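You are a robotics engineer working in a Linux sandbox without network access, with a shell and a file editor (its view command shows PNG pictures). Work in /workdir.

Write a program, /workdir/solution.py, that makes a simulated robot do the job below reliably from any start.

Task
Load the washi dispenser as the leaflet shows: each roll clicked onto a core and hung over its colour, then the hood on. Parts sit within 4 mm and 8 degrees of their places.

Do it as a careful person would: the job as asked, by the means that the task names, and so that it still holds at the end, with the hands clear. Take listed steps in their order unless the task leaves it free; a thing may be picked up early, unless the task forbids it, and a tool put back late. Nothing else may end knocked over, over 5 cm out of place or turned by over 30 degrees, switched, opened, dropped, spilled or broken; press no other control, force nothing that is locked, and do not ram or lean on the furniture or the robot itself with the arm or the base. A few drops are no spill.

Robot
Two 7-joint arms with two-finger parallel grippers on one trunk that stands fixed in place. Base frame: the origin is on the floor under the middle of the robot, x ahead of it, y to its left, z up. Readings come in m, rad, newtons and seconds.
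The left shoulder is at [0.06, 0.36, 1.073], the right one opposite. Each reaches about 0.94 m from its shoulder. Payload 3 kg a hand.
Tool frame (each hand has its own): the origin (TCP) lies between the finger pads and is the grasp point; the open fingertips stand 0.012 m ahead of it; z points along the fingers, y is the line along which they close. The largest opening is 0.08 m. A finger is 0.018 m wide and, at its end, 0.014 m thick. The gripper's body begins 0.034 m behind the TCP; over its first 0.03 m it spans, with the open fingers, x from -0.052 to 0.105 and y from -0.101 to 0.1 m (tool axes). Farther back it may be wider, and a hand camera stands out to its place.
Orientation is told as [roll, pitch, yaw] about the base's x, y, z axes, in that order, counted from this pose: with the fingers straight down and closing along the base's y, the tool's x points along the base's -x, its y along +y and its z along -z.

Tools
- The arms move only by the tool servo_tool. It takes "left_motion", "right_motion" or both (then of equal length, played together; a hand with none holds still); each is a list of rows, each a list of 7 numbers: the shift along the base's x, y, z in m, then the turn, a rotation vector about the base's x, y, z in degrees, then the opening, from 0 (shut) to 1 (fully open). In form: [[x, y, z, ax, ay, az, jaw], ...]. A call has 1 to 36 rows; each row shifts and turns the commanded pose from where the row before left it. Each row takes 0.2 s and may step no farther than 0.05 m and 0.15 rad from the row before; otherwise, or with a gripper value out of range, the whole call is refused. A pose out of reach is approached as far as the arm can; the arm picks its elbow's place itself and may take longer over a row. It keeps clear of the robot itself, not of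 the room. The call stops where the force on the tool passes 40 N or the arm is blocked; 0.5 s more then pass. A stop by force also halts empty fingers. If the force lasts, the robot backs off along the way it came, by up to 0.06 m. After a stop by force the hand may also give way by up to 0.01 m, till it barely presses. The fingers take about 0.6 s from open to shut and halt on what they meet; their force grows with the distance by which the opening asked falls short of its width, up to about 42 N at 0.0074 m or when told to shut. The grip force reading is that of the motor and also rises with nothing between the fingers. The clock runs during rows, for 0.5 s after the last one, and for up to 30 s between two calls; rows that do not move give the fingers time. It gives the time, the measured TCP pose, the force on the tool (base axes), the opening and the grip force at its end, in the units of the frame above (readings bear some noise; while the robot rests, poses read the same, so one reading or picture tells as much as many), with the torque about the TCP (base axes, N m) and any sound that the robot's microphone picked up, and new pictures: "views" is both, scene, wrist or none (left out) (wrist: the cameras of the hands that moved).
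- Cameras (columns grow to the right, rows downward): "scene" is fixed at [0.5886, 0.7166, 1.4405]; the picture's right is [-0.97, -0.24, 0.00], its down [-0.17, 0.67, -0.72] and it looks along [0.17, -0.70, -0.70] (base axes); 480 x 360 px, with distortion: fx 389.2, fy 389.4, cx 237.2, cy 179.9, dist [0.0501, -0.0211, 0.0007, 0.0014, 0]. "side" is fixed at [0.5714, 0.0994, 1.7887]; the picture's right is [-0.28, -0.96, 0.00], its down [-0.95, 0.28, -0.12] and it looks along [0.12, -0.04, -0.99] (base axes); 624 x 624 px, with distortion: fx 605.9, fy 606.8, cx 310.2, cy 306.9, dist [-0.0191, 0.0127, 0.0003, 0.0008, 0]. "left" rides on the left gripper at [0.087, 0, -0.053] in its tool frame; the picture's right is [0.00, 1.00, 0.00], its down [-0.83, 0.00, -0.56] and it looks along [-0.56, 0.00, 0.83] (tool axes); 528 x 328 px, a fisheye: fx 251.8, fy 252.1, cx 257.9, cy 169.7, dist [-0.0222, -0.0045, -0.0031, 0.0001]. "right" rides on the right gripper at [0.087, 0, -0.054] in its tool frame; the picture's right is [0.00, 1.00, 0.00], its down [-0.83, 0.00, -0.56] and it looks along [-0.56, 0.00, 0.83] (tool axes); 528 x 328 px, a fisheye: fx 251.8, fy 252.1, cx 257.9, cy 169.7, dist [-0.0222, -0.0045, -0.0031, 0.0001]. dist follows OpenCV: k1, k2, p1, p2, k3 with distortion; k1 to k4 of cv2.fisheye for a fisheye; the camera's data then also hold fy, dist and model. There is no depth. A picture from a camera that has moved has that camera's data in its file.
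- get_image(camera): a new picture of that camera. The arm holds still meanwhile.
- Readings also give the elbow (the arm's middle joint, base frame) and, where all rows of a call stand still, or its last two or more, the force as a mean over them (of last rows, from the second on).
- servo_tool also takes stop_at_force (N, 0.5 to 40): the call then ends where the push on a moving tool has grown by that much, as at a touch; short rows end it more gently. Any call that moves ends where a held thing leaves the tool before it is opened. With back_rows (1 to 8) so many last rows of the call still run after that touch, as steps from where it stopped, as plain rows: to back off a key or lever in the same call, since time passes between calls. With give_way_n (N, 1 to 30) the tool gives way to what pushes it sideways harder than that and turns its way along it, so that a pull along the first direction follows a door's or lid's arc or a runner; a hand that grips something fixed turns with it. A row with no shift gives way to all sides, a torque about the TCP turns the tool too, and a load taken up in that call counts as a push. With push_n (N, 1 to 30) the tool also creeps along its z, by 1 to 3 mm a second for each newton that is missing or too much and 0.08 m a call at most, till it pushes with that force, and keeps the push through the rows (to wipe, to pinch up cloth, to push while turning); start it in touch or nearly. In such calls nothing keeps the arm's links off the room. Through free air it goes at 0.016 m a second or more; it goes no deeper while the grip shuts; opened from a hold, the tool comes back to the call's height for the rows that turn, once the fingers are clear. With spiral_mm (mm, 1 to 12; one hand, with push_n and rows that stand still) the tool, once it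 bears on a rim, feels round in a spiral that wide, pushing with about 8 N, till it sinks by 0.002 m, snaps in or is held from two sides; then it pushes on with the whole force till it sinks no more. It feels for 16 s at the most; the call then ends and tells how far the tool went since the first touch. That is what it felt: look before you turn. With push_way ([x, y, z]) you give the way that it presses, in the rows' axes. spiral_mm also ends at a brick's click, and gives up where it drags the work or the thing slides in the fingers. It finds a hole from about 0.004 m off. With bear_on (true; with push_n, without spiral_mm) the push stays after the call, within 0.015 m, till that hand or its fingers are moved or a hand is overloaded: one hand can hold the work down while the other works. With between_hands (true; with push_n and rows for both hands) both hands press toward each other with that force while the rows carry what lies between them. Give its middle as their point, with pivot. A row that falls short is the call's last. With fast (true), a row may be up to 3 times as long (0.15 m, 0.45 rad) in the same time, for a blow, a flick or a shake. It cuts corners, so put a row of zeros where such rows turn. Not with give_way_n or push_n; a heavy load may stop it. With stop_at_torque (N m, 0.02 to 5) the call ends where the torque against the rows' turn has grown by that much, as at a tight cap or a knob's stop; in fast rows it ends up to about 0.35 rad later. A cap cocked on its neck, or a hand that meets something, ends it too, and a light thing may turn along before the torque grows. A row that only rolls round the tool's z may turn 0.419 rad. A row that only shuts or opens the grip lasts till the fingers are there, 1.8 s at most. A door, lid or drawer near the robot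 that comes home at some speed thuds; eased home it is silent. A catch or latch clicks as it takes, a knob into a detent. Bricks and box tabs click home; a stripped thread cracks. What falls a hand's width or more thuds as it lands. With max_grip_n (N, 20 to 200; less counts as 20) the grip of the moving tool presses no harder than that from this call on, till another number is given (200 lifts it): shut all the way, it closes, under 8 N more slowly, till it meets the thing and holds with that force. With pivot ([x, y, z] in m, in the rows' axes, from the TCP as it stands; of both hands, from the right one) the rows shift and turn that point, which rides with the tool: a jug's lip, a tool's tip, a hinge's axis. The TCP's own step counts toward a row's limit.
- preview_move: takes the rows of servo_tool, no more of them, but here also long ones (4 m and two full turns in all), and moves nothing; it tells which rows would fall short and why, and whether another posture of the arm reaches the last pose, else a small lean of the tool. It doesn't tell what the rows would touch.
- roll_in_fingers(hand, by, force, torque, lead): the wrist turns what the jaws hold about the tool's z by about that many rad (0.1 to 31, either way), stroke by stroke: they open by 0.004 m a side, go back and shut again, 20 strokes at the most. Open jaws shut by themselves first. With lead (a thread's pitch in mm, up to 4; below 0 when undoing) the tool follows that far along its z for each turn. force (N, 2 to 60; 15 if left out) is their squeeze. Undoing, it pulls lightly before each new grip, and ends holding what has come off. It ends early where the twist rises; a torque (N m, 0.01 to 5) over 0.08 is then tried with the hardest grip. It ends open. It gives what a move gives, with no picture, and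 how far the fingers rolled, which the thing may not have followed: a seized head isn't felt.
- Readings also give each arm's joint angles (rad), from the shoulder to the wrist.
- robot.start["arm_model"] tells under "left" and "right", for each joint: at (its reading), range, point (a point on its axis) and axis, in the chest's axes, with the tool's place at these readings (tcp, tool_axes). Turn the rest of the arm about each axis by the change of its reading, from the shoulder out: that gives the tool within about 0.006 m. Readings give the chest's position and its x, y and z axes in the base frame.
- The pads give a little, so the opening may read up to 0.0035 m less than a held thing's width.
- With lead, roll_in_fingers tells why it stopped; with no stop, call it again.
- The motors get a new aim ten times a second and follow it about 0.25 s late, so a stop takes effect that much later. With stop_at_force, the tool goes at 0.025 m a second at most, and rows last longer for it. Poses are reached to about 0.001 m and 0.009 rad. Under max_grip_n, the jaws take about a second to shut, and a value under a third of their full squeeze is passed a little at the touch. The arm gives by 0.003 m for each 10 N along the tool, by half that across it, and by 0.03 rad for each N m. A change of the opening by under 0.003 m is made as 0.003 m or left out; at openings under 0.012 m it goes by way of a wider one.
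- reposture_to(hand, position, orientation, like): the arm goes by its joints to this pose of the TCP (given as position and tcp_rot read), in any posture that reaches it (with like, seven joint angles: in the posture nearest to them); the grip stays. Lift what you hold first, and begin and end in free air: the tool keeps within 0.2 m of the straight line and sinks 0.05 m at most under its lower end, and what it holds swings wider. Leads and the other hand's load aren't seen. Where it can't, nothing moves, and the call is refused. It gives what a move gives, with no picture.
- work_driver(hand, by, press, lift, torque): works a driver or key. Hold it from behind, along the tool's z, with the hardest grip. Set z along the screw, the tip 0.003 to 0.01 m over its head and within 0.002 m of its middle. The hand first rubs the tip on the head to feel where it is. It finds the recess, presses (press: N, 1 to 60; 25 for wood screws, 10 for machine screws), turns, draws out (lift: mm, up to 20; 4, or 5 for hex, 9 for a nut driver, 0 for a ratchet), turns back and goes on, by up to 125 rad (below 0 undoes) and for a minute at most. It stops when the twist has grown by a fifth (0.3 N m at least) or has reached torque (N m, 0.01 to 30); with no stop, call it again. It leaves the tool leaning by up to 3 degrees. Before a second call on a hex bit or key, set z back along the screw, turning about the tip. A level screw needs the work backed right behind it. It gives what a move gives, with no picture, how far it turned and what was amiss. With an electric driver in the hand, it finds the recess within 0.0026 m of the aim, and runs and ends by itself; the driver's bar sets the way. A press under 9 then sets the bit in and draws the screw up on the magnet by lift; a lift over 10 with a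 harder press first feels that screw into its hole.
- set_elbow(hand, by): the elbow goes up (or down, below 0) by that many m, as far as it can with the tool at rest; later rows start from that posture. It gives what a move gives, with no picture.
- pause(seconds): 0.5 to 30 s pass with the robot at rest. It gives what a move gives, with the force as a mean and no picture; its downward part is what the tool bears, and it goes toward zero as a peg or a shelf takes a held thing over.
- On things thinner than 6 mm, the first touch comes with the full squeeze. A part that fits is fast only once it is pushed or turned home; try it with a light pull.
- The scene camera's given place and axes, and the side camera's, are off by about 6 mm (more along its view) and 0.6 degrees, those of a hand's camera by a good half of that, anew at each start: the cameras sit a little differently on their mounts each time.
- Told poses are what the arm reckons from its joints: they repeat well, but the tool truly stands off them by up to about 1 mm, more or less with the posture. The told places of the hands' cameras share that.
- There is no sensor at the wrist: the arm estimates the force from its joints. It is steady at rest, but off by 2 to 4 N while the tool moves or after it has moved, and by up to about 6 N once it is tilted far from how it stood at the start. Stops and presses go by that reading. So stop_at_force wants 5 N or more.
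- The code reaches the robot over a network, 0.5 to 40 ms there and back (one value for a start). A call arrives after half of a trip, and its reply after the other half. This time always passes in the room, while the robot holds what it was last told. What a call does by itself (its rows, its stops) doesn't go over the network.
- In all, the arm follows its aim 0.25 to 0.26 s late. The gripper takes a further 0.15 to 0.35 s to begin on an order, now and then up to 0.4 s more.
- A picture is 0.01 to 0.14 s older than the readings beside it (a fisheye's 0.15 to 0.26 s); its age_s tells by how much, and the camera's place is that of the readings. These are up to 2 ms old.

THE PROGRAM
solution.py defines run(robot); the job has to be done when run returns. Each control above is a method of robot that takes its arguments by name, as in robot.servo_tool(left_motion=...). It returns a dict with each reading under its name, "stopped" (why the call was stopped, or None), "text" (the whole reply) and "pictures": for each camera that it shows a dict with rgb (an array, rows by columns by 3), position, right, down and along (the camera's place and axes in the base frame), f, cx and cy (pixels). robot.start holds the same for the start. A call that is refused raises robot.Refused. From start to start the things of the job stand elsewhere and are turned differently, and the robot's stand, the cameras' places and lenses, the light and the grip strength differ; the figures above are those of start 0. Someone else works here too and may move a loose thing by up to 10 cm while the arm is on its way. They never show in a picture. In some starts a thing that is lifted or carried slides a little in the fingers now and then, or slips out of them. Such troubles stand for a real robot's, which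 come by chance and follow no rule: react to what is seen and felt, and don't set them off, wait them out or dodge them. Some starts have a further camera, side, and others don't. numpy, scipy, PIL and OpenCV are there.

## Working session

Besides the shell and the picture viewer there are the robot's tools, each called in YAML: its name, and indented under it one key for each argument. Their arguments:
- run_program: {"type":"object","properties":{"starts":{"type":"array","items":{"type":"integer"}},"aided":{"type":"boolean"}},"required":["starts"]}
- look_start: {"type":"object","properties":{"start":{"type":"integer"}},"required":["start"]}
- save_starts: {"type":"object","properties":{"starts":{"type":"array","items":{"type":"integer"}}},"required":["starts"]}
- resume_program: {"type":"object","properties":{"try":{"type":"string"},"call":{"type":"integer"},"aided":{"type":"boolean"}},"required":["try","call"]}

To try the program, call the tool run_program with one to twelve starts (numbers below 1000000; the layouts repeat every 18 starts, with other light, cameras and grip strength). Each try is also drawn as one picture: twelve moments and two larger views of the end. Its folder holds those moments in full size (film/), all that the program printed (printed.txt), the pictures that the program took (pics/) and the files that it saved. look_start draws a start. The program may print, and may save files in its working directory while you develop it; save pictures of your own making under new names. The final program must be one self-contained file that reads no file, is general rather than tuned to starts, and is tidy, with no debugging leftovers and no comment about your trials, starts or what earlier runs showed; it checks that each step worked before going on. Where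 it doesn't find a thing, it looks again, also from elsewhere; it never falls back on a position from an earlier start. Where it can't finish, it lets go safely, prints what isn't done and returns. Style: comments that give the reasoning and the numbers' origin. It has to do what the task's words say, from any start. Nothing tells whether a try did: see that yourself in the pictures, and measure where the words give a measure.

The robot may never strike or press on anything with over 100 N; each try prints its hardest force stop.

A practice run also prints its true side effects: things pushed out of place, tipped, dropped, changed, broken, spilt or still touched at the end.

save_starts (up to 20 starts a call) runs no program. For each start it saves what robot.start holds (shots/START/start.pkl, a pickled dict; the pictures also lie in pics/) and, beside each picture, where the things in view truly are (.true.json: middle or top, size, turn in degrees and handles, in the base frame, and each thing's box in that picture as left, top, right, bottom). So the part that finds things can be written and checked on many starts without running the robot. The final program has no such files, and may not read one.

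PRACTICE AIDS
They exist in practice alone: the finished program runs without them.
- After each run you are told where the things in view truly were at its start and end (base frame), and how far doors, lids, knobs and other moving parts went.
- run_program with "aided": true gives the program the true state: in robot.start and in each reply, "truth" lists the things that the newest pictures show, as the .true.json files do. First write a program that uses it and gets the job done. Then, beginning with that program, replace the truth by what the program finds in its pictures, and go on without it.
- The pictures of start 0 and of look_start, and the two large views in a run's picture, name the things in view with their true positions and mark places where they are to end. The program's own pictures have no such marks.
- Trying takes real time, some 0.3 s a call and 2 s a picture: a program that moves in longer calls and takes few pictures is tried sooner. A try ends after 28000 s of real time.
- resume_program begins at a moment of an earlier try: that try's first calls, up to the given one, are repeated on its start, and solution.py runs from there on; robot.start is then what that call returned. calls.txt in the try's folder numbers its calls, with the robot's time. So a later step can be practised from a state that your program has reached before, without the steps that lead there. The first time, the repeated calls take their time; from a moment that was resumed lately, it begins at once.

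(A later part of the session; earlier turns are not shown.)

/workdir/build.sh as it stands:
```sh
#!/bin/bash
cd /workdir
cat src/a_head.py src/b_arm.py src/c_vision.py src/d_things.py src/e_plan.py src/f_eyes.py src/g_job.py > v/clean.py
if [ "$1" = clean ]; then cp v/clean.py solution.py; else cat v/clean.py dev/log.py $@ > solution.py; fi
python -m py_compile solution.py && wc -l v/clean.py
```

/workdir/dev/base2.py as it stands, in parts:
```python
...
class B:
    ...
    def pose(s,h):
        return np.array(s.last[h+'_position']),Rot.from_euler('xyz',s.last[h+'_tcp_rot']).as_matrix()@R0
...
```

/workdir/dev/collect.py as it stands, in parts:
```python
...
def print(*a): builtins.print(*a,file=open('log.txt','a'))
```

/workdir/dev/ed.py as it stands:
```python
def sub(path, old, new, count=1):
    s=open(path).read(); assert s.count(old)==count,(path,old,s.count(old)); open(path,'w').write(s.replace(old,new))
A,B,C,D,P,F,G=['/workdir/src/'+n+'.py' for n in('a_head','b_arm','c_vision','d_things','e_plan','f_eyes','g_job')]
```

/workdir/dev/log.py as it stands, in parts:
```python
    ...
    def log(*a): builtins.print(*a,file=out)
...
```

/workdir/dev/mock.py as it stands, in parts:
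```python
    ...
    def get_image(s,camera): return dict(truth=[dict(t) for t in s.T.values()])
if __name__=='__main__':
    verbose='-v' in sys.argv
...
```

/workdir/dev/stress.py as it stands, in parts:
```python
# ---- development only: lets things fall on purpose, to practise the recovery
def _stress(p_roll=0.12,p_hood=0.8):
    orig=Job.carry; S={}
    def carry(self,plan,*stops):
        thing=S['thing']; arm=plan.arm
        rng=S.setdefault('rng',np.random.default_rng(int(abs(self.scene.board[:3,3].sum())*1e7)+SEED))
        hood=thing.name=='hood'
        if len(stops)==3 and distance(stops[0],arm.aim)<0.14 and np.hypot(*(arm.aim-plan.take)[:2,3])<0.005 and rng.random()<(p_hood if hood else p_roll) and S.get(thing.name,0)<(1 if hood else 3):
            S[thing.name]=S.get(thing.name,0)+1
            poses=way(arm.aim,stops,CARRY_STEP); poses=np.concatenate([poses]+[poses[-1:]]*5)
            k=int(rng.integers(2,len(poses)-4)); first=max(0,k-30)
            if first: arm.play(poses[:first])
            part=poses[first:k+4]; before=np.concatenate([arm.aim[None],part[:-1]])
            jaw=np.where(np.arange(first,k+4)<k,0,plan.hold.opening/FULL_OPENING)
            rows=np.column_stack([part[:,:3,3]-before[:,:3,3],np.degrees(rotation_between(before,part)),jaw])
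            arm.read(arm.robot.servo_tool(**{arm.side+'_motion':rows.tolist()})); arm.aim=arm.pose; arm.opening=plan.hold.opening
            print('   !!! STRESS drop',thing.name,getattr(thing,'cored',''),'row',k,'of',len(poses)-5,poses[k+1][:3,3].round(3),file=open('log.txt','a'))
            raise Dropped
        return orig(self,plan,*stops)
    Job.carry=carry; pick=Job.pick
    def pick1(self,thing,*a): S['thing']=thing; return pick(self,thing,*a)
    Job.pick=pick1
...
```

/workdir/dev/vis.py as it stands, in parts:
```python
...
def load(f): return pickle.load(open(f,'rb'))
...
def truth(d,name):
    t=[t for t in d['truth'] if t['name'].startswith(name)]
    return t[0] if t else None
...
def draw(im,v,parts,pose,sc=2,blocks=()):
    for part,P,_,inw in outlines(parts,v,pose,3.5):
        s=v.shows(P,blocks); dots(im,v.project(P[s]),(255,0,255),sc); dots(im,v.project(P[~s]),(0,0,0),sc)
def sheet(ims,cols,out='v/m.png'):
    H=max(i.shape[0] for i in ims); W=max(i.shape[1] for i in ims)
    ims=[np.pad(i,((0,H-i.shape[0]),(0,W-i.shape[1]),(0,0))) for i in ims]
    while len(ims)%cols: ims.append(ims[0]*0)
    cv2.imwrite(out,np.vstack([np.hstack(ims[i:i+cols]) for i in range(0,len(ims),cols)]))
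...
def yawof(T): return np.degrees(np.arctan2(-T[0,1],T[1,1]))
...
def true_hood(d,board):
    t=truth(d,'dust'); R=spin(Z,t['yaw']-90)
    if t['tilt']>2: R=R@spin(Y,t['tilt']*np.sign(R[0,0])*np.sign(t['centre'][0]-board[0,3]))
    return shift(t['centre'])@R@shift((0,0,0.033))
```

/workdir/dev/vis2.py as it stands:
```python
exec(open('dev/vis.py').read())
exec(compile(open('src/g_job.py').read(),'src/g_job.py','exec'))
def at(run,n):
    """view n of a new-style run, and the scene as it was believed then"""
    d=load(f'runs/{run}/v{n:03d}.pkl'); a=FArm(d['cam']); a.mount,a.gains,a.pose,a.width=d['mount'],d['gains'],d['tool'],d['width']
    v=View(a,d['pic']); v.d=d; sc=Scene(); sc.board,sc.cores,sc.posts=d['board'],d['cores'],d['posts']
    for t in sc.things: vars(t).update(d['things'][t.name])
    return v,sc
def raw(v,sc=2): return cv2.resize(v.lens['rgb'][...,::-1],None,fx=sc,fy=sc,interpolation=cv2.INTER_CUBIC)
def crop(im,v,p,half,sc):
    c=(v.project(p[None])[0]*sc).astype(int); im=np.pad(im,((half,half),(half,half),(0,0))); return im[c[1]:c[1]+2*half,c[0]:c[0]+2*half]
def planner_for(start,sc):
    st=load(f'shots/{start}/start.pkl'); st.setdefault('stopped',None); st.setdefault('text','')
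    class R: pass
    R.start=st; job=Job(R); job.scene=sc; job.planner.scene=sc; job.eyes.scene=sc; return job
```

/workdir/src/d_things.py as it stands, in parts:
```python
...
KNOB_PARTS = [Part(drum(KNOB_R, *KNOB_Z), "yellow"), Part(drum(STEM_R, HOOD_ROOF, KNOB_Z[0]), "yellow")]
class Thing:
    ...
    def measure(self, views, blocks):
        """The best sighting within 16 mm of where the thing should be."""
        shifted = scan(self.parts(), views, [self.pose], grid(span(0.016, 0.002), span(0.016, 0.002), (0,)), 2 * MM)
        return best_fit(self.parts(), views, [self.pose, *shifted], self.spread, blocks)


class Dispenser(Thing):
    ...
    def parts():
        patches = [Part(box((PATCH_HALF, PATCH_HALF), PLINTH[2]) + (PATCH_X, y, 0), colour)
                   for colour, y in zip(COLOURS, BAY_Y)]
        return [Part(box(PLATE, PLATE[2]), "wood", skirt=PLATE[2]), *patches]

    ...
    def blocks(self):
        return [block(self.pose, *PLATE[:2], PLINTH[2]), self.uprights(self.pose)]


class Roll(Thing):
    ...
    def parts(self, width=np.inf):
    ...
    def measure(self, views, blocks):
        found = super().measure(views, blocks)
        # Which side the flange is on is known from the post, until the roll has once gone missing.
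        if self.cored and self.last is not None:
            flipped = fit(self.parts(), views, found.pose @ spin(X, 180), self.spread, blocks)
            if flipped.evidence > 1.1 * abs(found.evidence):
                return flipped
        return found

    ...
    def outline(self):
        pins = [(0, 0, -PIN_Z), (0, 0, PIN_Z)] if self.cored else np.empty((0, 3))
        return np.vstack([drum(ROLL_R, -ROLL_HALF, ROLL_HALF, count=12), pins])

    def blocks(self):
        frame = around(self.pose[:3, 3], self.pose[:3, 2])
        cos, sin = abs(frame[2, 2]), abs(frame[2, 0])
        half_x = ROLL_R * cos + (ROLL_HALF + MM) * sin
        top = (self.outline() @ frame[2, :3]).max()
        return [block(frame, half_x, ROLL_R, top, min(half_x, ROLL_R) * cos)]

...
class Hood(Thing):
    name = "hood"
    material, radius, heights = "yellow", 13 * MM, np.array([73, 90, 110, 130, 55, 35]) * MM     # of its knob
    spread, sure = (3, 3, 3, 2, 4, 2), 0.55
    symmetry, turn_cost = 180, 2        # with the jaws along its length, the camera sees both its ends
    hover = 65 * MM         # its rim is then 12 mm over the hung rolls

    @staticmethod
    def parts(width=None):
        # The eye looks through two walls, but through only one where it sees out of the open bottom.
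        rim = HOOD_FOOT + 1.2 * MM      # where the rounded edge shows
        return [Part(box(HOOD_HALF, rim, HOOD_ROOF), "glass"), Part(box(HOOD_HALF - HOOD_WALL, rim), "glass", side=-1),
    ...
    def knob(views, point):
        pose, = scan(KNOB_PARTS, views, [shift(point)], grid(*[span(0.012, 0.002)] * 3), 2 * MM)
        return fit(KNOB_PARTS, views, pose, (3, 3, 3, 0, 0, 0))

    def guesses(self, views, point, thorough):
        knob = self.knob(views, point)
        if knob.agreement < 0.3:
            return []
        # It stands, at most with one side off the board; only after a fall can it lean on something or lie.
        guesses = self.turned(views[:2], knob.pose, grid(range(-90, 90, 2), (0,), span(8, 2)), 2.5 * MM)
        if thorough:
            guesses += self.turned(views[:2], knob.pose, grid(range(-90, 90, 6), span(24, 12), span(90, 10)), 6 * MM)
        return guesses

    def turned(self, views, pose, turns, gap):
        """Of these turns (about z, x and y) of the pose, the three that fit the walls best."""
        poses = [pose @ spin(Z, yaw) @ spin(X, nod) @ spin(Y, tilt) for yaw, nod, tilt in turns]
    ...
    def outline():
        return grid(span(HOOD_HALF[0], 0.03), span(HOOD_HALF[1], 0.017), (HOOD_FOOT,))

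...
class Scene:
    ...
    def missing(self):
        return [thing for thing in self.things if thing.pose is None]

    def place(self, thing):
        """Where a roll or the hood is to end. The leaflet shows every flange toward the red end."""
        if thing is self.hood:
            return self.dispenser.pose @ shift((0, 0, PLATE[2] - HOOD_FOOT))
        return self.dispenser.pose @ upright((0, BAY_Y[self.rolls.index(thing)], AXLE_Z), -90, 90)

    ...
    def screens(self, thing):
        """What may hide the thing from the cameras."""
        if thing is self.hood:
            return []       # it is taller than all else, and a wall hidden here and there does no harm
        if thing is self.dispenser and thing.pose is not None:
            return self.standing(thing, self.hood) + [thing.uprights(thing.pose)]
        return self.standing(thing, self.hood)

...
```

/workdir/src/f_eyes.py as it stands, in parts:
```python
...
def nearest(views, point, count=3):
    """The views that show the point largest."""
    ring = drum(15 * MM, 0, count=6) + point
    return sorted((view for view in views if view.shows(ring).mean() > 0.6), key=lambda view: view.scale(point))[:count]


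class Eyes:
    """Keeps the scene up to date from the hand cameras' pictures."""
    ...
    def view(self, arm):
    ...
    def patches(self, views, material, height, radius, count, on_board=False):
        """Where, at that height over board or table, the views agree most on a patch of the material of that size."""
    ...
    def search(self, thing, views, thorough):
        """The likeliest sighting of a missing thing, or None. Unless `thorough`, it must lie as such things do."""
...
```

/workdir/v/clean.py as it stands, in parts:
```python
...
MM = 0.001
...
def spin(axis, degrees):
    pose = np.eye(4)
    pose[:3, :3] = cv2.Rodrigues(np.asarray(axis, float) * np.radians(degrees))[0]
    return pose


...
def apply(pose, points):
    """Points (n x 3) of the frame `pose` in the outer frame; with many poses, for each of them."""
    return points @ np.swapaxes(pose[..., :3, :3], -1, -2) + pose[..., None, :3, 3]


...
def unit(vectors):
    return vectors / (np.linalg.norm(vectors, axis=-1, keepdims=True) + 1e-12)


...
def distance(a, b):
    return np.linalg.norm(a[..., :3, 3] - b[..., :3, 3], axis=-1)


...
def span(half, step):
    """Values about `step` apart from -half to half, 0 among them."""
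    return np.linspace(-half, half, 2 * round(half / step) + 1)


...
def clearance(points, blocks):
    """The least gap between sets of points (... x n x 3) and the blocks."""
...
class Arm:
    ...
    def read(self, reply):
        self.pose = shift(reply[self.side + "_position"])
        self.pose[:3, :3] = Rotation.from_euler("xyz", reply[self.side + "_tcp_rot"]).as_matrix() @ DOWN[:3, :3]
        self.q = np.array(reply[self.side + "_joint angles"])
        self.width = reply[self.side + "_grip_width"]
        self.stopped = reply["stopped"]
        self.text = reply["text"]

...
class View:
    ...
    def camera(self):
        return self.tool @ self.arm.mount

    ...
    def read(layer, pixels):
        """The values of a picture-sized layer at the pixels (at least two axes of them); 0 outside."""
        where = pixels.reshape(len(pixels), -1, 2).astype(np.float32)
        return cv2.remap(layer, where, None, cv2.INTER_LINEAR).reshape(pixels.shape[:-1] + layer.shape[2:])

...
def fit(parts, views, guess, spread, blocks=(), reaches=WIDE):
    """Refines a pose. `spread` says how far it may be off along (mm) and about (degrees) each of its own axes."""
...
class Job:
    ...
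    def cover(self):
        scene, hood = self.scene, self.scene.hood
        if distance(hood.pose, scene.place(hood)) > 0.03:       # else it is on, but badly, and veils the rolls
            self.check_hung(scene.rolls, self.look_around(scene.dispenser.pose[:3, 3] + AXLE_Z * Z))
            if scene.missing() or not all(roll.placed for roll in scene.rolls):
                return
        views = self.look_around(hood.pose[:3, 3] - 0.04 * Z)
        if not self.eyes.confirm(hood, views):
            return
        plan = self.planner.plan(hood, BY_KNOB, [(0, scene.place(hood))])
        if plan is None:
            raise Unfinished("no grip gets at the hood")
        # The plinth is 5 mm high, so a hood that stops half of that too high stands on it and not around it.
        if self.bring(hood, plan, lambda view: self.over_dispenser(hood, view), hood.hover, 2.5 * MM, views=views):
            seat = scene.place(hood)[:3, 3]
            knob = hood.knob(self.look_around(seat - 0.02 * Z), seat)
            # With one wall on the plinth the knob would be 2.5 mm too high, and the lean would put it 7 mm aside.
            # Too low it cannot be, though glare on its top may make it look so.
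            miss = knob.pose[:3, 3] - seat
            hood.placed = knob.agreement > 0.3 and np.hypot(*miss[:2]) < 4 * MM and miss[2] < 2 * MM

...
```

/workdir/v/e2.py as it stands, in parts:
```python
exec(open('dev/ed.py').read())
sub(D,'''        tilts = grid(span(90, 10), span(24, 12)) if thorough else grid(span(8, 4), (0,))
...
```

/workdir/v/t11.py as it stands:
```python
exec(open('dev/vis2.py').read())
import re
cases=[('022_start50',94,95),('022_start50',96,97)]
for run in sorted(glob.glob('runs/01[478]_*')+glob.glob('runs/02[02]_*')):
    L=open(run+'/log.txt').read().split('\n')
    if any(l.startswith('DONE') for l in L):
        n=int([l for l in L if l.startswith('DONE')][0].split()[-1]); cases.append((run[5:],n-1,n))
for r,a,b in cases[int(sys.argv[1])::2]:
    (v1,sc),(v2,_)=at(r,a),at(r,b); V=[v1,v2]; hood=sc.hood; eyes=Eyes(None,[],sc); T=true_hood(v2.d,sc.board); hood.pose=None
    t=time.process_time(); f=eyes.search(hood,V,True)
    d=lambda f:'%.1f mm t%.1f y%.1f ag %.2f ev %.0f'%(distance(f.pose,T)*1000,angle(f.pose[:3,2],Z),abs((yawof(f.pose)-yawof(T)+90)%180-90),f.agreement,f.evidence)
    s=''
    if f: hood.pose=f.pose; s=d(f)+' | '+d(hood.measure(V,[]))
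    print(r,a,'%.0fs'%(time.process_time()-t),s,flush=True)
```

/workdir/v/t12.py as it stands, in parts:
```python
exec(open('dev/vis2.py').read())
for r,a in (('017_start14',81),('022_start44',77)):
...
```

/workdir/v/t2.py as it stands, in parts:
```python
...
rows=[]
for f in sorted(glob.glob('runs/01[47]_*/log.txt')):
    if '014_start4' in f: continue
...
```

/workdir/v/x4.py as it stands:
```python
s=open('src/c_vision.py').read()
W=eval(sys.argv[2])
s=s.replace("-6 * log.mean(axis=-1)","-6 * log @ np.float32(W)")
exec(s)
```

```bash
cd /workdir && export OMP_NUM_THREADS=1 OPENBLAS_NUM_THREADS=1; cat > v/t13.py <<'E'
exec(open('dev/vis2.py').read())
def survey_views(r):
    Ds=[load(f) for f in sorted(glob.glob(f'runs/{r}/v*.pkl'))]
    n=[i for i,d in enumerate(Ds) if 'survey' not in d['tag']][0]
    last={d['cam']:d for d in Ds}; V=[]
    for i in range(2,n):
        v,_=at(r,i+1); v.arm.mount=last[v.arm.side]['mount']; V.append(v)
    _,sc=at(r,n+1); return V,sc,Ds
if __name__=='__main__':
  for run in (sorted(glob.glob('runs/01[47]_*')+glob.glob('runs/022_*')))[int(sys.argv[1])::2]:
    r=run[5:]; V,sc,Ds=survey_views(r); hood=sc.hood; hood.pose=None; eyes=Eyes(None,[],sc)
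    T=true_hood([v.d for v in V if truth(v.d,'dust')][-1],sc.board); out=[]
    for p in eyes.patches(V,'yellow',hood.heights[0],hood.radius,3):
        near=nearest(V,p)
        if near: k=hood.knob(near,p); out.append('%d:%.0fmm %.2f'%(len(near),distance(k.pose,T)*1000,k.agreement))
    t=time.process_time(); f=eyes.search(hood,V,False)
    print(r,out,'%.1fs'%(time.process_time()-t),f and '%.1f y%.1f ag %.2f'%(distance(f.pose,T)*1000,abs((yawof(f.pose)-yawof(T)+90)%180-90),f.agreement),flush=True)
E
python v/t13.py 0 > v/o1.txt & python v/t13.py 1 > v/o2.txt; wait; cat v/o1.txt v/o2.txt
```

```text
014_start0 ['3:2mm 0.72', '3:125mm 0.20', '3:312mm 0.18'] 1.3s 1.0 y0.2 ag 0.77
014_start3 ['3:1mm 0.83', '3:128mm 0.39', '2:361mm 0.24'] 3.0s 1.0 y2.2 ag 0.42
014_start5 ['3:2mm 0.91', '3:217mm 0.37', '3:259mm 0.30'] 1.6s 1.1 y0.1 ag 0.82
017_start10 ['3:0mm 0.95', '3:161mm 0.21', '3:260mm 0.17'] 1.6s 0.6 y0.3 ag 0.80
017_start12 ['3:1mm 0.83', '3:111mm 0.26', '3:126mm 0.34'] 1.6s 0.9 y0.1 ag 0.74
017_start14 ['3:1mm 0.73', '3:331mm 0.19', '3:379mm 0.09'] 1.7s 1.0 y0.5 ag 0.69
017_start16 ['3:2mm 0.91', '3:204mm 0.35', '3:336mm 0.27'] 1.4s 1.1 y0.4 ag 0.89
017_start4 ['3:1mm 0.95', '3:151mm 0.17', '3:134mm 0.18'] 1.4s 0.6 y0.0 ag 0.74
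017_start8 ['3:0mm 0.87', '3:286mm 0.39', '3:371mm 0.28'] 1.3s 0.6 y0.2 ag 0.86
022_start39 ['3:1mm 0.92', '3:127mm 0.41', '3:363mm 0.19'] 3.2s 0.8 y0.4 ag 0.53
022_start44 ['3:2mm 0.90', '3:287mm 0.36', '3:193mm 0.16'] 1.4s 1.6 y0.2 ag 0.80
022_start50 ['3:1mm 0.70', '3:323mm 0.10', '3:372mm 0.11'] 1.6s 1.2 y0.5 ag 0.66
014_start1 ['3:3mm 0.93', '3:203mm 0.28', '3:138mm 0.11'] 1.3s 2.0 y0.3 ag 0.79
014_start4 ['3:2mm 0.77', '3:151mm 0.17', '3:134mm 0.18'] 1.4s 1.2 y0.2 ag 0.67
014_start6 ['3:2mm 0.71', '3:565mm 0.11', '3:689mm 0.10'] 1.4s 0.9 y0.1 ag 0.81
017_start11 ['3:1mm 0.86', '3:173mm 0.24', '3:202mm 0.14'] 1.5s 1.2 y0.5 ag 0.79
017_start13 ['3:2mm 0.78', '3:354mm 0.22', '3:237mm 0.32'] 1.4s 1.4 y0.3 ag 0.71
017_start15 ['3:1mm 0.84', '3:363mm 0.41', '3:88mm 0.35'] 4.5s 0.7 y0.2 ag 0.65
017_start17 ['3:2mm 0.89', '3:141mm 0.29', '3:163mm 0.24'] 1.5s 1.5 y0.1 ag 0.87
017_start7 ['3:2mm 0.93', '3:240mm 0.16', '3:453mm 0.17'] 1.5s 1.3 y0.2 ag 0.86
017_start9 ['3:2mm 0.78', '3:237mm 0.40', '3:500mm 0.17'] 1.4s 0.7 y0.1 ag 0.82
022_start43 ['3:2mm 0.98', '3:204mm 0.37', '3:446mm 0.16'] 1.4s 1.5 y0.4 ag 0.76
022_start46 ['3:1mm 0.87', '3:157mm 0.31', '3:260mm 0.17'] 1.6s 1.1 y0.3 ag 0.73
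022_start52 ['3:3mm 0.96', '3:336mm 0.31', '3:204mm 0.32'] 1.4s 2.1 y0.5 ag 0.88
```

```bash
cd /workdir && export OMP_NUM_THREADS=1 OPENBLAS_NUM_THREADS=1; cat > v/e3.py <<'E'
exec(open('dev/ed.py').read())
sub(D,'''span(90, 10)), 6 * MM)
        return guesses
''','''span(90, 10)), 6 * MM)
        # Of the true knob's outline 0.7 or more is found; the yellow roll or a picture of a knob matches half at most.
        knobs = [fit(KNOB_PARTS, views, guess, (3, 3, 3, 0, 0, 0)) for guess in guesses]
        return [knob.pose for knob in knobs if knob.agreement > 0.55]
''')
E
python v/e3.py; sed -i 's/^import re$/import re\nif len(sys.argv)>2: exec(open("v\/x4.py").read())/; s/cases\[int(sys.argv\[1\])::2\]/cases[:2]+cases[2::2]/' v/t11.py
(timeout 570 python v/t11.py 0 > v/o1.txt & timeout 570 python v/t11.py 1 "(0,0.2,0.8)" > v/o2.txt; wait); paste v/o1.txt <(cut -d' ' -f4- v/o2.txt)
```

```text
022_start50 94 23s 0.6 mm t0.1 y0.7 ag 0.52 ev 224 | 0.3 mm t0.3 y0.7 ag 0.53 ev 232	0.8 mm t0.1 y0.7 ag 0.52 ev 220 | 0.3 mm t0.4 y0.7 ag 0.51 ev 214
022_start50 96 23s 0.5 mm t0.3 y0.7 ag 0.52 ev 224 | 0.9 mm t7.7 y6.1 ag 0.54 ev 242	1.0 mm t7.9 y6.1 ag 0.56 ev 270 | 0.9 mm t7.6 y6.1 ag 0.56 ev 273
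014_start0 86 22s 1.1 mm t0.9 y0.1 ag 0.50 ev 184 | 2.0 mm t0.6 y0.3 ag 0.47 ev 158	4.9 mm t8.2 y0.3 ag 0.50 ev 197 | 2.6 mm t7.1 y0.5 ag 0.49 ev 186
014_start3 71 28s 0.7 mm t0.5 y0.2 ag 0.58 ev 282 | 1.4 mm t0.7 y0.1 ag 0.53 ev 217	4.7 mm t8.2 y0.2 ag 0.56 ev 260 | 2.1 mm t6.8 y0.3 ag 0.55 ev 246
014_start6 70 37s 0.7 mm t0.4 y0.1 ag 0.55 ev 244 | 1.1 mm t0.8 y0.2 ag 0.55 ev 237	4.4 mm t8.6 y0.1 ag 0.60 ev 302 | 1.6 mm t7.1 y0.2 ag 0.57 ev 274
017_start12 69 33s 1.2 mm t0.6 y0.2 ag 0.60 ev 299 | 1.9 mm t0.7 y0.2 ag 0.58 ev 273	5.4 mm t9.4 y0.3 ag 0.62 ev 326 | 1.9 mm t0.7 y0.2 ag 0.59 ev 284
017_start14 81 26s 1.0 mm t0.2 y0.0 ag 0.53 ev 218 | 1.1 mm t0.2 y0.0 ag 0.51 ev 202	1.0 mm t0.2 y0.0 ag 0.52 ev 214 | 1.1 mm t0.2 y0.0 ag 0.50 ev 184
017_start16 67 38s 0.6 mm t0.2 y0.7 ag 0.57 ev 270 | 1.4 mm t0.9 y0.6 ag 0.54 ev 228	0.6 mm t0.3 y0.7 ag 0.57 ev 268 | 2.0 mm t7.0 y0.9 ag 0.56 ev 261
017_start4 88 33s 1.6 mm t0.7 y0.3 ag 0.52 ev 209 | 1.3 mm t0.6 y0.2 ag 0.51 ev 206	3.8 mm t7.8 y0.1 ag 0.59 ev 302 | 1.6 mm t6.9 y0.0 ag 0.56 ev 272
017_start8 69 31s 0.8 mm t0.3 y0.2 ag 0.58 ev 270 | 0.7 mm t0.3 y0.2 ag 0.59 ev 282	4.5 mm t8.9 y0.5 ag 0.58 ev 277 | 0.7 mm t0.3 y0.2 ag 0.58 ev 271
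018_start1 124 25s 0.5 mm t0.2 y0.2 ag 0.57 ev 260 | 1.0 mm t0.4 y0.2 ag 0.56 ev 252	0.5 mm t0.2 y0.2 ag 0.57 ev 258 | 1.0 mm t0.4 y0.2 ag 0.56 ev 248
018_start5 88 22s 1.4 mm t1.2 y0.2 ag 0.47 ev 154 | 1.1 mm t0.7 y0.2 ag 0.48 ev 162	5.7 mm t9.2 y0.5 ag 0.50 ev 194 | 1.4 mm t6.4 y0.1 ag 0.47 ev 164
020_start3 114 25s 0.3 mm t0.4 y0.2 ag 0.56 ev 254 | 0.6 mm t0.5 y0.3 ag 0.57 ev 264	0.3 mm t0.4 y0.3 ag 0.56 ev 258 | 0.5 mm t0.5 y0.3 ag 0.57 ev 262
020_start7 204 22s 1.0 mm t0.5 y0.0 ag 0.57 ev 270 | 1.5 mm t0.6 y0.0 ag 0.55 ev 245	4.3 mm t7.0 y0.3 ag 0.58 ev 290 | 2.3 mm t6.8 y0.3 ag 0.60 ev 316
022_start39 97 26s 0.6 mm t0.5 y0.1 ag 0.52 ev 214 | 0.5 mm t0.5 y0.1 ag 0.53 ev 216	0.6 mm t0.6 y0.1 ag 0.52 ev 214 | 0.5 mm t0.5 y0.1 ag 0.53 ev 218
022_start44 77 37s 0.2 mm t0.8 y0.1 ag 0.54 ev 227 | 0.5 mm t0.7 y0.1 ag 0.53 ev 215	3.5 mm t7.5 y0.1 ag 0.59 ev 295 | 1.5 mm t6.7 y0.1 ag 0.59 ev 300
022_start52 98 37s 0.7 mm t0.4 y0.5 ag 0.57 ev 260 | 0.9 mm t0.3 y0.5 ag 0.56 ev 254	0.5 mm t0.2 y0.4 ag 0.57 ev 260 | 0.9 mm t0.3 y0.4 ag 0.56 ev 252
```

```bash
cd /workdir && cat > v/e4.py <<'E'
exec(open('dev/ed.py').read())
sub(D,"spread, sure = (3, 3, 3, 2, 4, 2), 0.55","spread, sure = (3, 3, 3, 2, 4, 2), 0.5")
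sub(G,'''        if distance(hood.pose, scene.place(hood)) > 0.03:       # else it is on, but badly, and veils the rolls
''','''        # The rolls are checked once more, unless the hood is over them already, but badly, and veils them.
        if clearance(apply(hood.pose, hood.outline()) * (1, 1, 0), scene.dispenser.blocks()) > 0:
''')
E
python v/e4.py; grep -B7 "pick failed" runs/022_start39/log.txt | grep -v -E "^  view|hung|dispenser" | cut -c1-175 | head -70
```

```text
    in_hand yellow roll ag 0.92 slid [ 0.1 -0.5 -0.4] turned 0.8 err [ 0.8 -1.   0.7] tilt 90
      play left 1 6 aim [ 0.4885 -0.1075  0.7696] err [0.1 0.1 4.2] F [-2.4, 0.5, -0.9] w 0.0434 ['stopped in row 1 (left hand): the force on the tool changed by as much as wa
    lower 0.2 
PLAN t=376 toward_bay<advance yellow roll 0.1s ACROSS left cost 0.1 (0.489 -0.105 0.775 yaw -91 th 0 sl 0) -> (0.592 -0.008 0.790 yaw -91 th -0 sl -0) h 0.838
    confirm yellow roll True ag 0.84 sight 1.00 (0.4846 -0.1043 0.7713 t90) moved 4.5 mm 0.5 deg err [0.6 0.7 0.3] tilt 90
    !! pick failed yellow roll
--
    search yellow roll 0.9s (0.5374 -0.0662 0.7707 t90) ag 0.89 sight 1.00 ev 108 err [-0.6 -0.2 -0.3] tilt 90 ([0.538, -0.066, 0.771], 90)
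PLAN t=404 toward_bay<advance yellow roll 0.0s none
PLAN t=404 toward_bay<advance yellow roll 0.0s none
PLAN t=404 toward_bay<advance yellow roll 0.3s BY_FACES left cost 4.5 (0.537 -0.066 0.790 yaw -0 th 0 sl 0) -> (0.686 -0.026 0.790 yaw -1 th -10 sl -0) h 0.848
    confirm yellow roll True ag 0.82 sight 1.00 (0.5371 -0.0659 0.7710 t89) moved 0.5 mm 179.7 deg err [-0.9  0.1 -0. ] tilt 90
    !! pick failed yellow roll
PLAN t=408 toward_bay<advance yellow roll 0.0s none
PLAN t=408 toward_bay<advance yellow roll 0.0s none
PLAN t=408 toward_bay<advance yellow roll 1.5s BY_FACES right cost 6.1 (0.534 -0.066 0.790 yaw 180 th 10 sl -1) -> (0.689 -0.006 0.790 yaw 44 th 0 sl 0) h 0.848
    confirm yellow roll True ag 0.71 sight 1.00 (0.5377 -0.0657 0.7717 t90) moved 1.0 mm 179.6 deg err [-0.3  0.3  0.7] tilt 90
    !! pick failed yellow roll
PLAN t=426 toward_bay<advance yellow roll 0.0s none
PLAN t=426 toward_bay<advance yellow roll 0.0s none
PLAN t=426 toward_bay<advance yellow roll 0.3s BY_FACES left cost 4.5 (0.538 -0.066 0.791 yaw -1 th -0 sl 0) -> (0.686 -0.026 0.790 yaw -1 th -10 sl -0) h 0.848
    confirm yellow roll True ag 0.83 sight 1.00 (0.5374 -0.0660 0.7706 t89) moved 1.2 mm 179.1 deg err [-0.6  0.  -0.4] tilt 90
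    !! pick failed yellow roll
PLAN t=440 toward_bay<advance yellow roll 0.0s none
PLAN t=440 toward_bay<advance yellow roll 0.0s none
PLAN t=440 toward_bay<advance yellow roll 1.7s BY_FACES right cost 6.1 (0.534 -0.066 0.789 yaw 180 th 10 sl -1) -> (0.689 -0.006 0.790 yaw 44 th 0 sl 0) h 0.848
    confirm yellow roll True ag 0.75 sight 1.00 (0.5367 -0.0659 0.7699 t90) moved 0.9 mm 179.3 deg err [-1.3  0.1 -1.1] tilt 90
    !! pick failed yellow roll
PLAN t=458 toward_bay<advance yellow roll 0.0s none
PLAN t=458 toward_bay<advance yellow roll 0.0s none
PLAN t=458 toward_bay<advance yellow roll 0.3s BY_FACES left cost 4.5 (0.537 -0.066 0.789 yaw -0 th -0 sl 0) -> (0.686 -0.026 0.790 yaw -1 th -10 sl -0) h 0.848
    confirm yellow roll True ag 0.82 sight 1.00 (0.5373 -0.0659 0.7711 t90) moved 1.4 mm 179.8 deg err [-0.7  0.1  0.1] tilt 90
    !! pick failed yellow roll
PLAN t=472 toward_bay<advance yellow roll 0.0s none
PLAN t=472 toward_bay<advance yellow roll 0.0s none
PLAN t=472 toward_bay<advance yellow roll 1.5s BY_FACES right cost 6.1 (0.534 -0.066 0.790 yaw 180 th 10 sl -0) -> (0.689 -0.006 0.790 yaw 44 th 0 sl 0) h 0.848
    confirm yellow roll True ag 0.77 sight 1.00 (0.5384 -0.0662 0.7735 t91) moved 2.6 mm 179.6 deg err [ 0.4 -0.2  2.5] tilt 90
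    !! pick failed yellow roll
PLAN t=490 toward_bay<advance yellow roll 0.0s none
PLAN t=490 toward_bay<advance yellow roll 0.0s none
PLAN t=490 toward_bay<advance yellow roll 0.3s BY_FACES left cost 4.5 (0.542 -0.066 0.792 yaw -1 th 10 sl 1) -> (0.689 -0.026 0.790 yaw -1 th 0 sl -0) h 0.848
    confirm yellow roll True ag 0.86 sight 1.00 (0.5374 -0.0662 0.7715 t90) moved 2.2 mm 179.5 deg err [-0.6 -0.2  0.5] tilt 90
    !! pick failed yellow roll
PLAN t=502 toward_bay<advance yellow roll 0.0s none
PLAN t=502 toward_bay<advance yellow roll 0.0s none
PLAN t=502 toward_bay<advance yellow roll 1.7s BY_FACES right cost 6.0 (0.534 -0.066 0.790 yaw 179 th 10 sl -0) -> (0.689 -0.006 0.790 yaw 44 th 0 sl -0) h 0.848
    confirm yellow roll True ag 0.78 sight 1.00 (0.5378 -0.0662 0.7718 t90) moved 0.5 mm 179.8 deg err [-0.2 -0.2  0.8] tilt 90
    !! pick failed yellow roll
PLAN t=521 toward_bay<advance yellow roll 0.0s none
PLAN t=521 toward_bay<advance yellow roll 0.0s none
PLAN t=521 toward_bay<advance yellow roll 0.3s BY_FACES left cost 4.5 (0.538 -0.066 0.791 yaw -1 th -0 sl -0) -> (0.686 -0.026 0.790 yaw -1 th -10 sl -0) h 0.848
    confirm yellow roll True ag 0.81 sight 1.00 (0.5374 -0.0663 0.7714 t90) moved 0.6 mm 179.4 deg err [-0.6 -0.3  0.4] tilt 90
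    !! pick failed yellow roll
--
      play right 1 aim [ 0.5343 -0.0657  0.7902] err [ 0.2 -0.4  0.3] F [0.8, 0.6, 1.1] w 0.0158  
      play right 1 6 aim [ 0.6885 -0.0059  0.7867] err [-0.  -0.4  4.4] F [-2.6, -1.5, 0.4] w 0.0158 ['stopped in row 1 (right hand): the force on the tool changed by as much 
    lower 0.4 
PLAN t=570 toward_bay<advance yellow roll 0.1s ACROSS left cost 0.3 (0.689 -0.006 0.775 yaw -46 th -0 sl 0) -> (0.592 -0.008 0.790 yaw -91 th -0 sl 0) h 0.838
    confirm yellow roll True ag 1.00 sight 1.00 (0.6919 -0.0029 0.7716 t90) moved 4.4 mm 178.8 deg err [-0.1  0.1  0.6] tilt 90
    !! pick failed yellow roll
--
    confirm green roll True ag 0.97 sight 0.60 (0.5919 -0.0389 0.7868 t91) moved 0.6 mm 1.0 deg err [-0.1  0.1  0.8] tilt 90
PLAN t=781 toward_core<advance blue roll 0.2s FROM_ABOVE right cost 4.4 (0.693 -0.243 0.767 yaw 4 th -18 sl 1) -> (0.628 0.294 0.799 yaw 50 th -24 sl -0) h 0.847
    confirm blue roll True ag 1.00 sight 1.00 (0.6952 -0.2424 0.7572 t0) moved 1.3 mm 6.1 deg err [-0.8  0.6  1.2] tilt 0
    !! pick failed blue roll
--
    confirm blue roll True ag 0.96 sight 0.52 (0.5911 -0.0694 0.7875 t91) moved 1.3 mm 1.1 deg err [0.1 1.6 1.5] tilt 90
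PLAN t=867 toward_core<advance purple roll 0.2s FROM_ABOVE right cost 1.8 (0.610 -0.483 0.756 yaw -73 th -5 sl 1) -> (0.539 0.295 0.798 yaw 50 th -12 sl -0) h 0.846
    confirm purple roll True ag 1.00 sight 1.00 (0.6096 -0.4822 0.7484 t0) moved 1.5 mm 7.7 deg err [-0.4  0.8  1.4] tilt 0
    !! pick failed purple roll
```

```bash
cd /workdir && export OMP_NUM_THREADS=1 OPENBLAS_NUM_THREADS=1; cat > v/t14.py <<'E'
exec(open('dev/vis2.py').read())
import re
R=[]; ims=[]
for run in sorted(glob.glob('runs/01[47]_*')):
    L=open(run+'/log.txt').read().split('\n'); r=run[5:]
    for i,l in enumerate(L):
        m=re.match(r'  view (\d+) pick\S*toward_bay',l)
        if m and L[i+1].startswith('    confirm') and ' True ' in L[i+1] and 'tilt 90' in L[i+1]:
            v,sc=at(r,int(m[1])); roll=[t for t in sc.rolls if t.name in L[i+1]][0]
            if roll.last is not None: continue
            b=sc.screens(roll); f=roll.measure([v],b); g=fit(roll.parts(),[v],f.pose@spin(X,180),roll.spread,b)
            see=float(unit(v.camera[:3,3]-f.pose[:3,3])@f.pose[:3,2])
            R.append((see,f.evidence,g.evidence,f.agreement,g.agreement,r,int(m[1]),roll.name))
pickle.dump(R,open('v/flange.pkl','wb'))
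A=np.array([x[:5] for x in R]); print(len(A))
for name,S in (('flange seen',A[A[:,0]<0]),('hub seen',A[A[:,0]>0])):
    print(name,len(S),'see',np.percentile(S[:,0],(0,50,100)).round(2),'ratio',np.percentile(S[:,2]/S[:,1],(0,10,50,90,100)).round(2),'dag',np.percentile(S[:,4]-S[:,3],(0,10,50,90,100)).round(2))
v,sc=at('022_start39',1)
L=open('runs/022_start39/log.txt').read().split('\n')
ns=[int(re.match(r'  view (\d+)',L[i-1])[1]) for i,l in enumerate(L) if 'confirm yellow' in l and ' 179' in l][:2]
for n in ns:
    v,sc=at('022_start39',n); roll=sc.rolls[2]; b=sc.screens(roll)
    for P in (roll.pose,roll.pose@spin(X,180)):
        f=fit(roll.parts(),[v],P,roll.spread,b); im=raw(v,6); im0=im.copy(); draw(im,v,roll.parts(),f.pose,6,b); ims.append(crop(im,v,f.pose[:3,3],330,6)); print(n,f.agreement,f.evidence,unit(v.camera[:3,3]-f.pose[:3,3])@f.pose[:3,2])
sheet(ims,2)
E
python v/t14.py
```

```text
0Traceback (most recent call last):
  File "/workdir/v/t14.py", line 16, in <module>
    for name,S in (('flange seen',A[A[:,0]<0]),('hub seen',A[A[:,0]>0])):
                                    ~^^^^^
IndexError: too many indices for array: array is 1-dimensional, but 2 were indexed
```

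View /workdir/v/m.png

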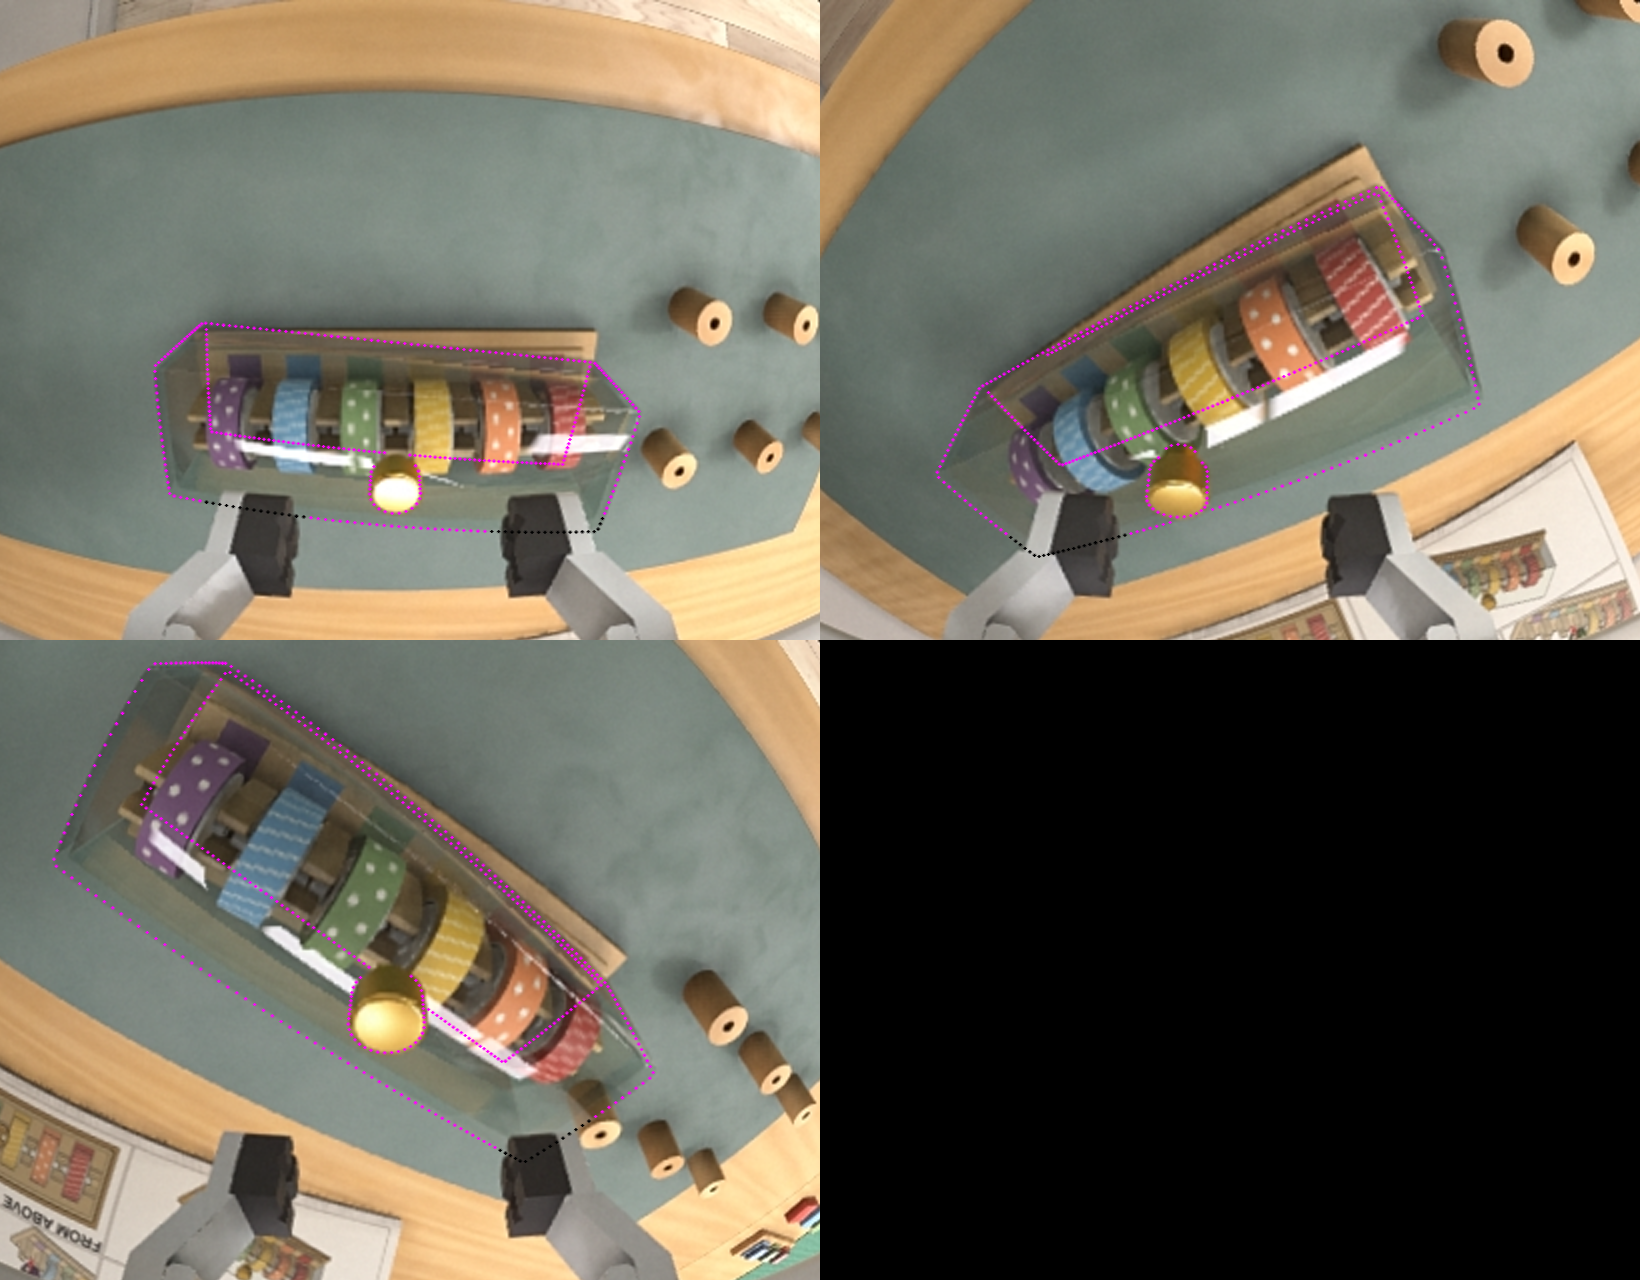

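```bash
cd /workdir && export OMP_NUM_THREADS=1 OPENBLAS_NUM_THREADS=1; grep -h "^  view" runs/017_start9/log.txt | awk '{print $3}' | sort | uniq -c; sed -i "s/view (\\\\d+) pick\\\\S\*toward_bay/view (\\\\d+) \\\\S*pick/" v/t14.py; grep re.match v/t14.py | head -1; python v/t14.py
```

```text
      1 cover
      6 give_core<advance
     12 hang<advance
     12 look<calibrate<survey
      6 look<look_around<cover
     19 pick
      6 set_down<stand
      2 survey
        m=re.match(r'  view (\d+) \S*pick',l)
106
flange seen 73 see [-0.7  -0.61 -0.58] ratio [0.51 0.56 0.63 0.81 0.95] dag [-0.3  -0.28 -0.25 -0.15 -0.1 ]
hub seen 33 see [0.6  0.62 0.63] ratio [0.53 0.55 0.59 0.63 0.67] dag [-0.25 -0.23 -0.2  -0.18 -0.15]
47 0.7532467532467533 48.5 -0.01761837374952598
47 0.821917808219178 53.5 0.01166591891160986
48 0.5492957746478874 23.0 -0.04304917176658188
48 0.7428571428571429 43.0 0.006870909358995024
```

```bash
cd /workdir && cat > v/e5.py <<'E'
exec(open('dev/ed.py').read())
sub(D,'''        # Which side the flange is on is known from the post, until the roll has once gone missing.
        if self.cored and self.last is not None:
''','''        # Which side the flange is on is known from the post, until the roll has once gone missing. Edge-on it doesn't show.
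        facing = max(abs(unit(view.camera[:3, 3] - found.pose[:3, 3]) @ found.pose[:3, 2]) for view in views)
        if self.cored and self.last is not None and facing > 0.3:
''')
E
python v/e5.py; for s in 43 44 46 50 52; do echo == $s; grep -B4 "pick failed" runs/022_start$s/log.txt | grep -E "confirm .* (roll|hood)|stopped" | grep -v "^--" | cut -c1-150 | head -8; done; grep -h -E "lower [0-9.]+ !!!" -B3 -A3 runs/022_start{39,43,44,52}/log.txt | grep -v view | cut -c1-210 | head -50
```

```text
== 43
    confirm orange roll True ag 0.92 sight 1.00 (0.5729 -0.0034 0.7714 t90) moved 5.6 mm 0.7 deg err [0.9 0.6 0.4] tilt 90
    confirm yellow roll True ag 0.97 sight 1.00 (0.6617 -0.2781 0.7573 t1) moved 1.8 mm 4.8 deg err [-0.3  0.9  1.3] tilt 0
    confirm yellow roll !!! LOST ag 0.00 sight 1.00 (0.6617 -0.2781 0.7573 t1) ([0.749, -0.25, 0.756], 0)
== 44
    confirm green roll True ag 0.98 sight 1.00 (0.6292 -0.3457 0.7577 t0) moved 2.0 mm 7.4 deg err [-0.8  0.3  1.7] tilt 0
    confirm purple roll !!! LOST ag 0.05 sight 1.00 (0.6700 0.0604 0.7569 t2) ([0.658, -0.016, 0.757], 1)
== 46
    confirm green roll True ag 0.95 sight 1.00 (0.6802 -0.2465 0.7569 t0) moved 0.6 mm 9.5 deg err [ 0.2 -0.5  0.9] tilt 0
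    confirm blue roll True ag 0.98 sight 1.00 (0.5545 -0.1717 0.7571 t0) moved 1.5 mm 13.6 deg err [0.5 0.3 1.1] tilt 0
== 50
    confirm orange roll True ag 0.97 sight 1.00 (0.7201 -0.2334 0.7576 t0) moved 1.0 mm 7.1 deg err [0.1 0.6 1.6] tilt 0
    confirm yellow roll True ag 0.99 sight 1.00 (0.8700 -0.2558 0.7576 t0) moved 1.8 mm 8.0 deg err [0.  1.2 1.6] tilt 0
    confirm green roll True ag 0.95 sight 1.00 (0.7931 -0.2856 0.7575 t1) moved 16.2 mm 7.7 deg err [-31.9 -23.6   0.5] tilt 0 !!!
    confirm green roll !!! LOST ag 0.05 sight 1.00 (0.7931 -0.2856 0.7575 t1) ([0.849, -0.243, 0.756], 0)
    confirm blue roll True ag 0.99 sight 1.00 (0.6276 -0.3946 0.7485 t1) moved 3.6 mm 16.0 deg err [0.6 0.4 1.5] tilt 0
    confirm purple roll True ag 0.98 sight 1.00 (0.6495 -0.3072 0.7570 t1) moved 1.4 mm 10.5 deg err [0.5 0.8 1. ] tilt 0
== 52
    confirm green roll True ag 0.95 sight 1.00 (0.6799 -0.2457 0.7569 t0) moved 2.8 mm 9.2 deg err [-0.1  0.3  0.9] tilt 0
    confirm blue roll True ag 1.00 sight 1.00 (0.5089 -0.1444 0.7570 t1) moved 2.5 mm 6.7 deg err [-0.1  0.6  1. ] tilt 0
    in_hand orange roll ag 1.00 slid [ 0.4 -0.1 -0.9] turned 1.2 err [0.6 0.5 1.4] tilt 90
    confirm dispenser True ag 0.97 sight 0.32 (0.5905 -0.0250 0.7494 t0) moved 1.1 mm 0.0 deg err [-0.5 -1.   0.4] tilt 0 dyaw -0.5
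      play left 2 6 aim [0.5905 0.0221 0.7866] err [ 0.3 -0.4 15. ] F [-2.3, 0.4, -0.7] w 0.0425 ['stopped in row 2 (left hand): the force on the tool changed by as much as was asked; the c'] 
    lower 11.0 !!!
    in_hand orange roll ag 1.00 slid [ 0. -0. -0.] turned 0.1 err [ 0.1 -0.1  0.9] tilt 91
    confirm dispenser True ag 0.98 sight 0.34 (0.5909 -0.0245 0.7494 t0) moved 0.6 mm 0.0 deg err [-0.1 -0.5  0.4] tilt 0 dyaw -0.4
--
    in_hand orange roll ag 0.98 slid [-0.1  0.1  0.4] turned 1.4 err [0.1 0.7 0.8] tilt 90
    confirm dispenser True ag 1.00 sight 0.34 (0.6901 -0.0249 0.7494 t0) moved 0.1 mm 0.0 deg err [0.1 0.1 0.4] tilt 0 dyaw -0.0
      play left 2 6 aim [0.6898 0.0214 0.7903] err [ 0.3 -1.1 15.5] F [-0.6, -0.6, 0.4] w 0.0425 ['stopped in row 2 (left hand): the force on the tool changed by as much as was asked; the c'] 
    lower 11.5 !!!
    in_hand orange roll ag 0.97 slid [-0.  0.  0.] turned 0.1 err [0.2 1.3 1.2] tilt 92
    confirm dispenser True ag 1.00 sight 0.33 (0.6901 -0.0249 0.7493 t0) moved 0.1 mm 0.0 deg err [0.1 0.1 0.3] tilt 0 dyaw -0.0
--
    in_hand orange roll ag 1.00 slid [0.5 0.1 0.7] turned 1.5 err [-0.  -0.5  1. ] tilt 90
    confirm dispenser True ag 0.99 sight 0.32 (0.5898 -0.0257 0.7495 t0) moved 0.3 mm 0.0 deg err [-0.2 -0.7  0.5] tilt 0 dyaw -0.2
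      play left 2 6 aim [0.5895 0.021  0.7849] err [ 0.3 -0.8 15.1] F [-0.2, -2.1, 3.3] w 0.0426 ['stopped in row 2 (left hand): the force on the tool changed by as much as was asked; the c'] 
    lower 11.1 !!!
    in_hand orange roll ag 0.99 slid [0. 0. 0.] turned 0.1 err [ 0.2 -0.1  1.4] tilt 91
    confirm dispenser True ag 1.00 sight 0.31 (0.5899 -0.0258 0.7493 t0) moved 0.2 mm 0.0 deg err [-0.1 -0.8  0.3] tilt 0 dyaw -0.1
--
    in_hand yellow roll ag 0.90 slid [ 2.5  2.  -0.6] turned 1.7 err [ 1.7  2.4 -0.6] tilt 1
    core [-0.9 -0.7  0. ] ag 0.63 sight 1.00
      play right 1 6 aim [0.5359 0.2139 0.7896] err [ 0.5 -0.6 18.1] F [-1.8, 0.3, 1.3] w 0.0432 ['stopped in row 1 (right hand): the force on the tool changed by as much as was asked; the '] 
    lower 14.1 !!!
      play right 2 25 [0, 0, -1] 4 aim [0.5364 0.2133 0.8077] err [  2.3   2.8 -15.3] F [-4.3, -0.8, 4.1] w 0.0432 ['the right tool went since the first touch: [0.0023, 0.0024, -0.0148]', 'heard: snap', 'stoppe
PLAN t=252 toward_bay<advance yellow roll 1.1s HALF_WAY right cost 3.4 (0.540 0.219 0.792 yaw 30 th -46 sl 0) -> (0.489 -0.128 0.774 yaw -90 th 45 sl 0) h 0.822
--
    in_hand red roll ag 1.00 slid [-0.  -0.6  0.1] turned 0.2 err [ 0.2 -1.1  0.6] tilt 90
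      play right 1 6 aim [ 0.7391 -0.0071  0.7696] err [ 0.  -0.2 16. ] F [1.5, -1.2, -1.4] w 0.0425 ['stopped in row 1 (right hand): the force on the tool changed by as much as was asked; the '] 
    lower 12.0 !!!
    in_hand red roll ag 0.97 slid [ -2.2  -0.1 -12.1] turned 0.4 err [ 0.1 -0.8 -0.1] tilt 90
      play right 1 6 aim [ 0.7412 -0.0069  0.7817] err [0.2 0.1 3.7] F [2.1, -2.7, -0.7] w 0.0425 ['stopped in row 1 (right hand): the force on the tool changed by as much as was asked; the '] 
```

```bash
cd /workdir && sed 's/p_roll=0.12,p_hood=0.8/p_roll=0.0,p_hood=1.0/; s/^SEED=2/SEED=3/; s/(1 if hood else 3)/2/; s/k=int(rng.integers(2,len(poses)-4))/k=int(rng.integers((len(poses)-5)\/\/2,len(poses)-4))/' dev/stress.py > dev/stress_hood.py && diff dev/stress.py dev/stress_hood.py | grep -c '^>' && ./build.sh dev/stress_hood.py
```

```text
4
1684 v/clean.py
```

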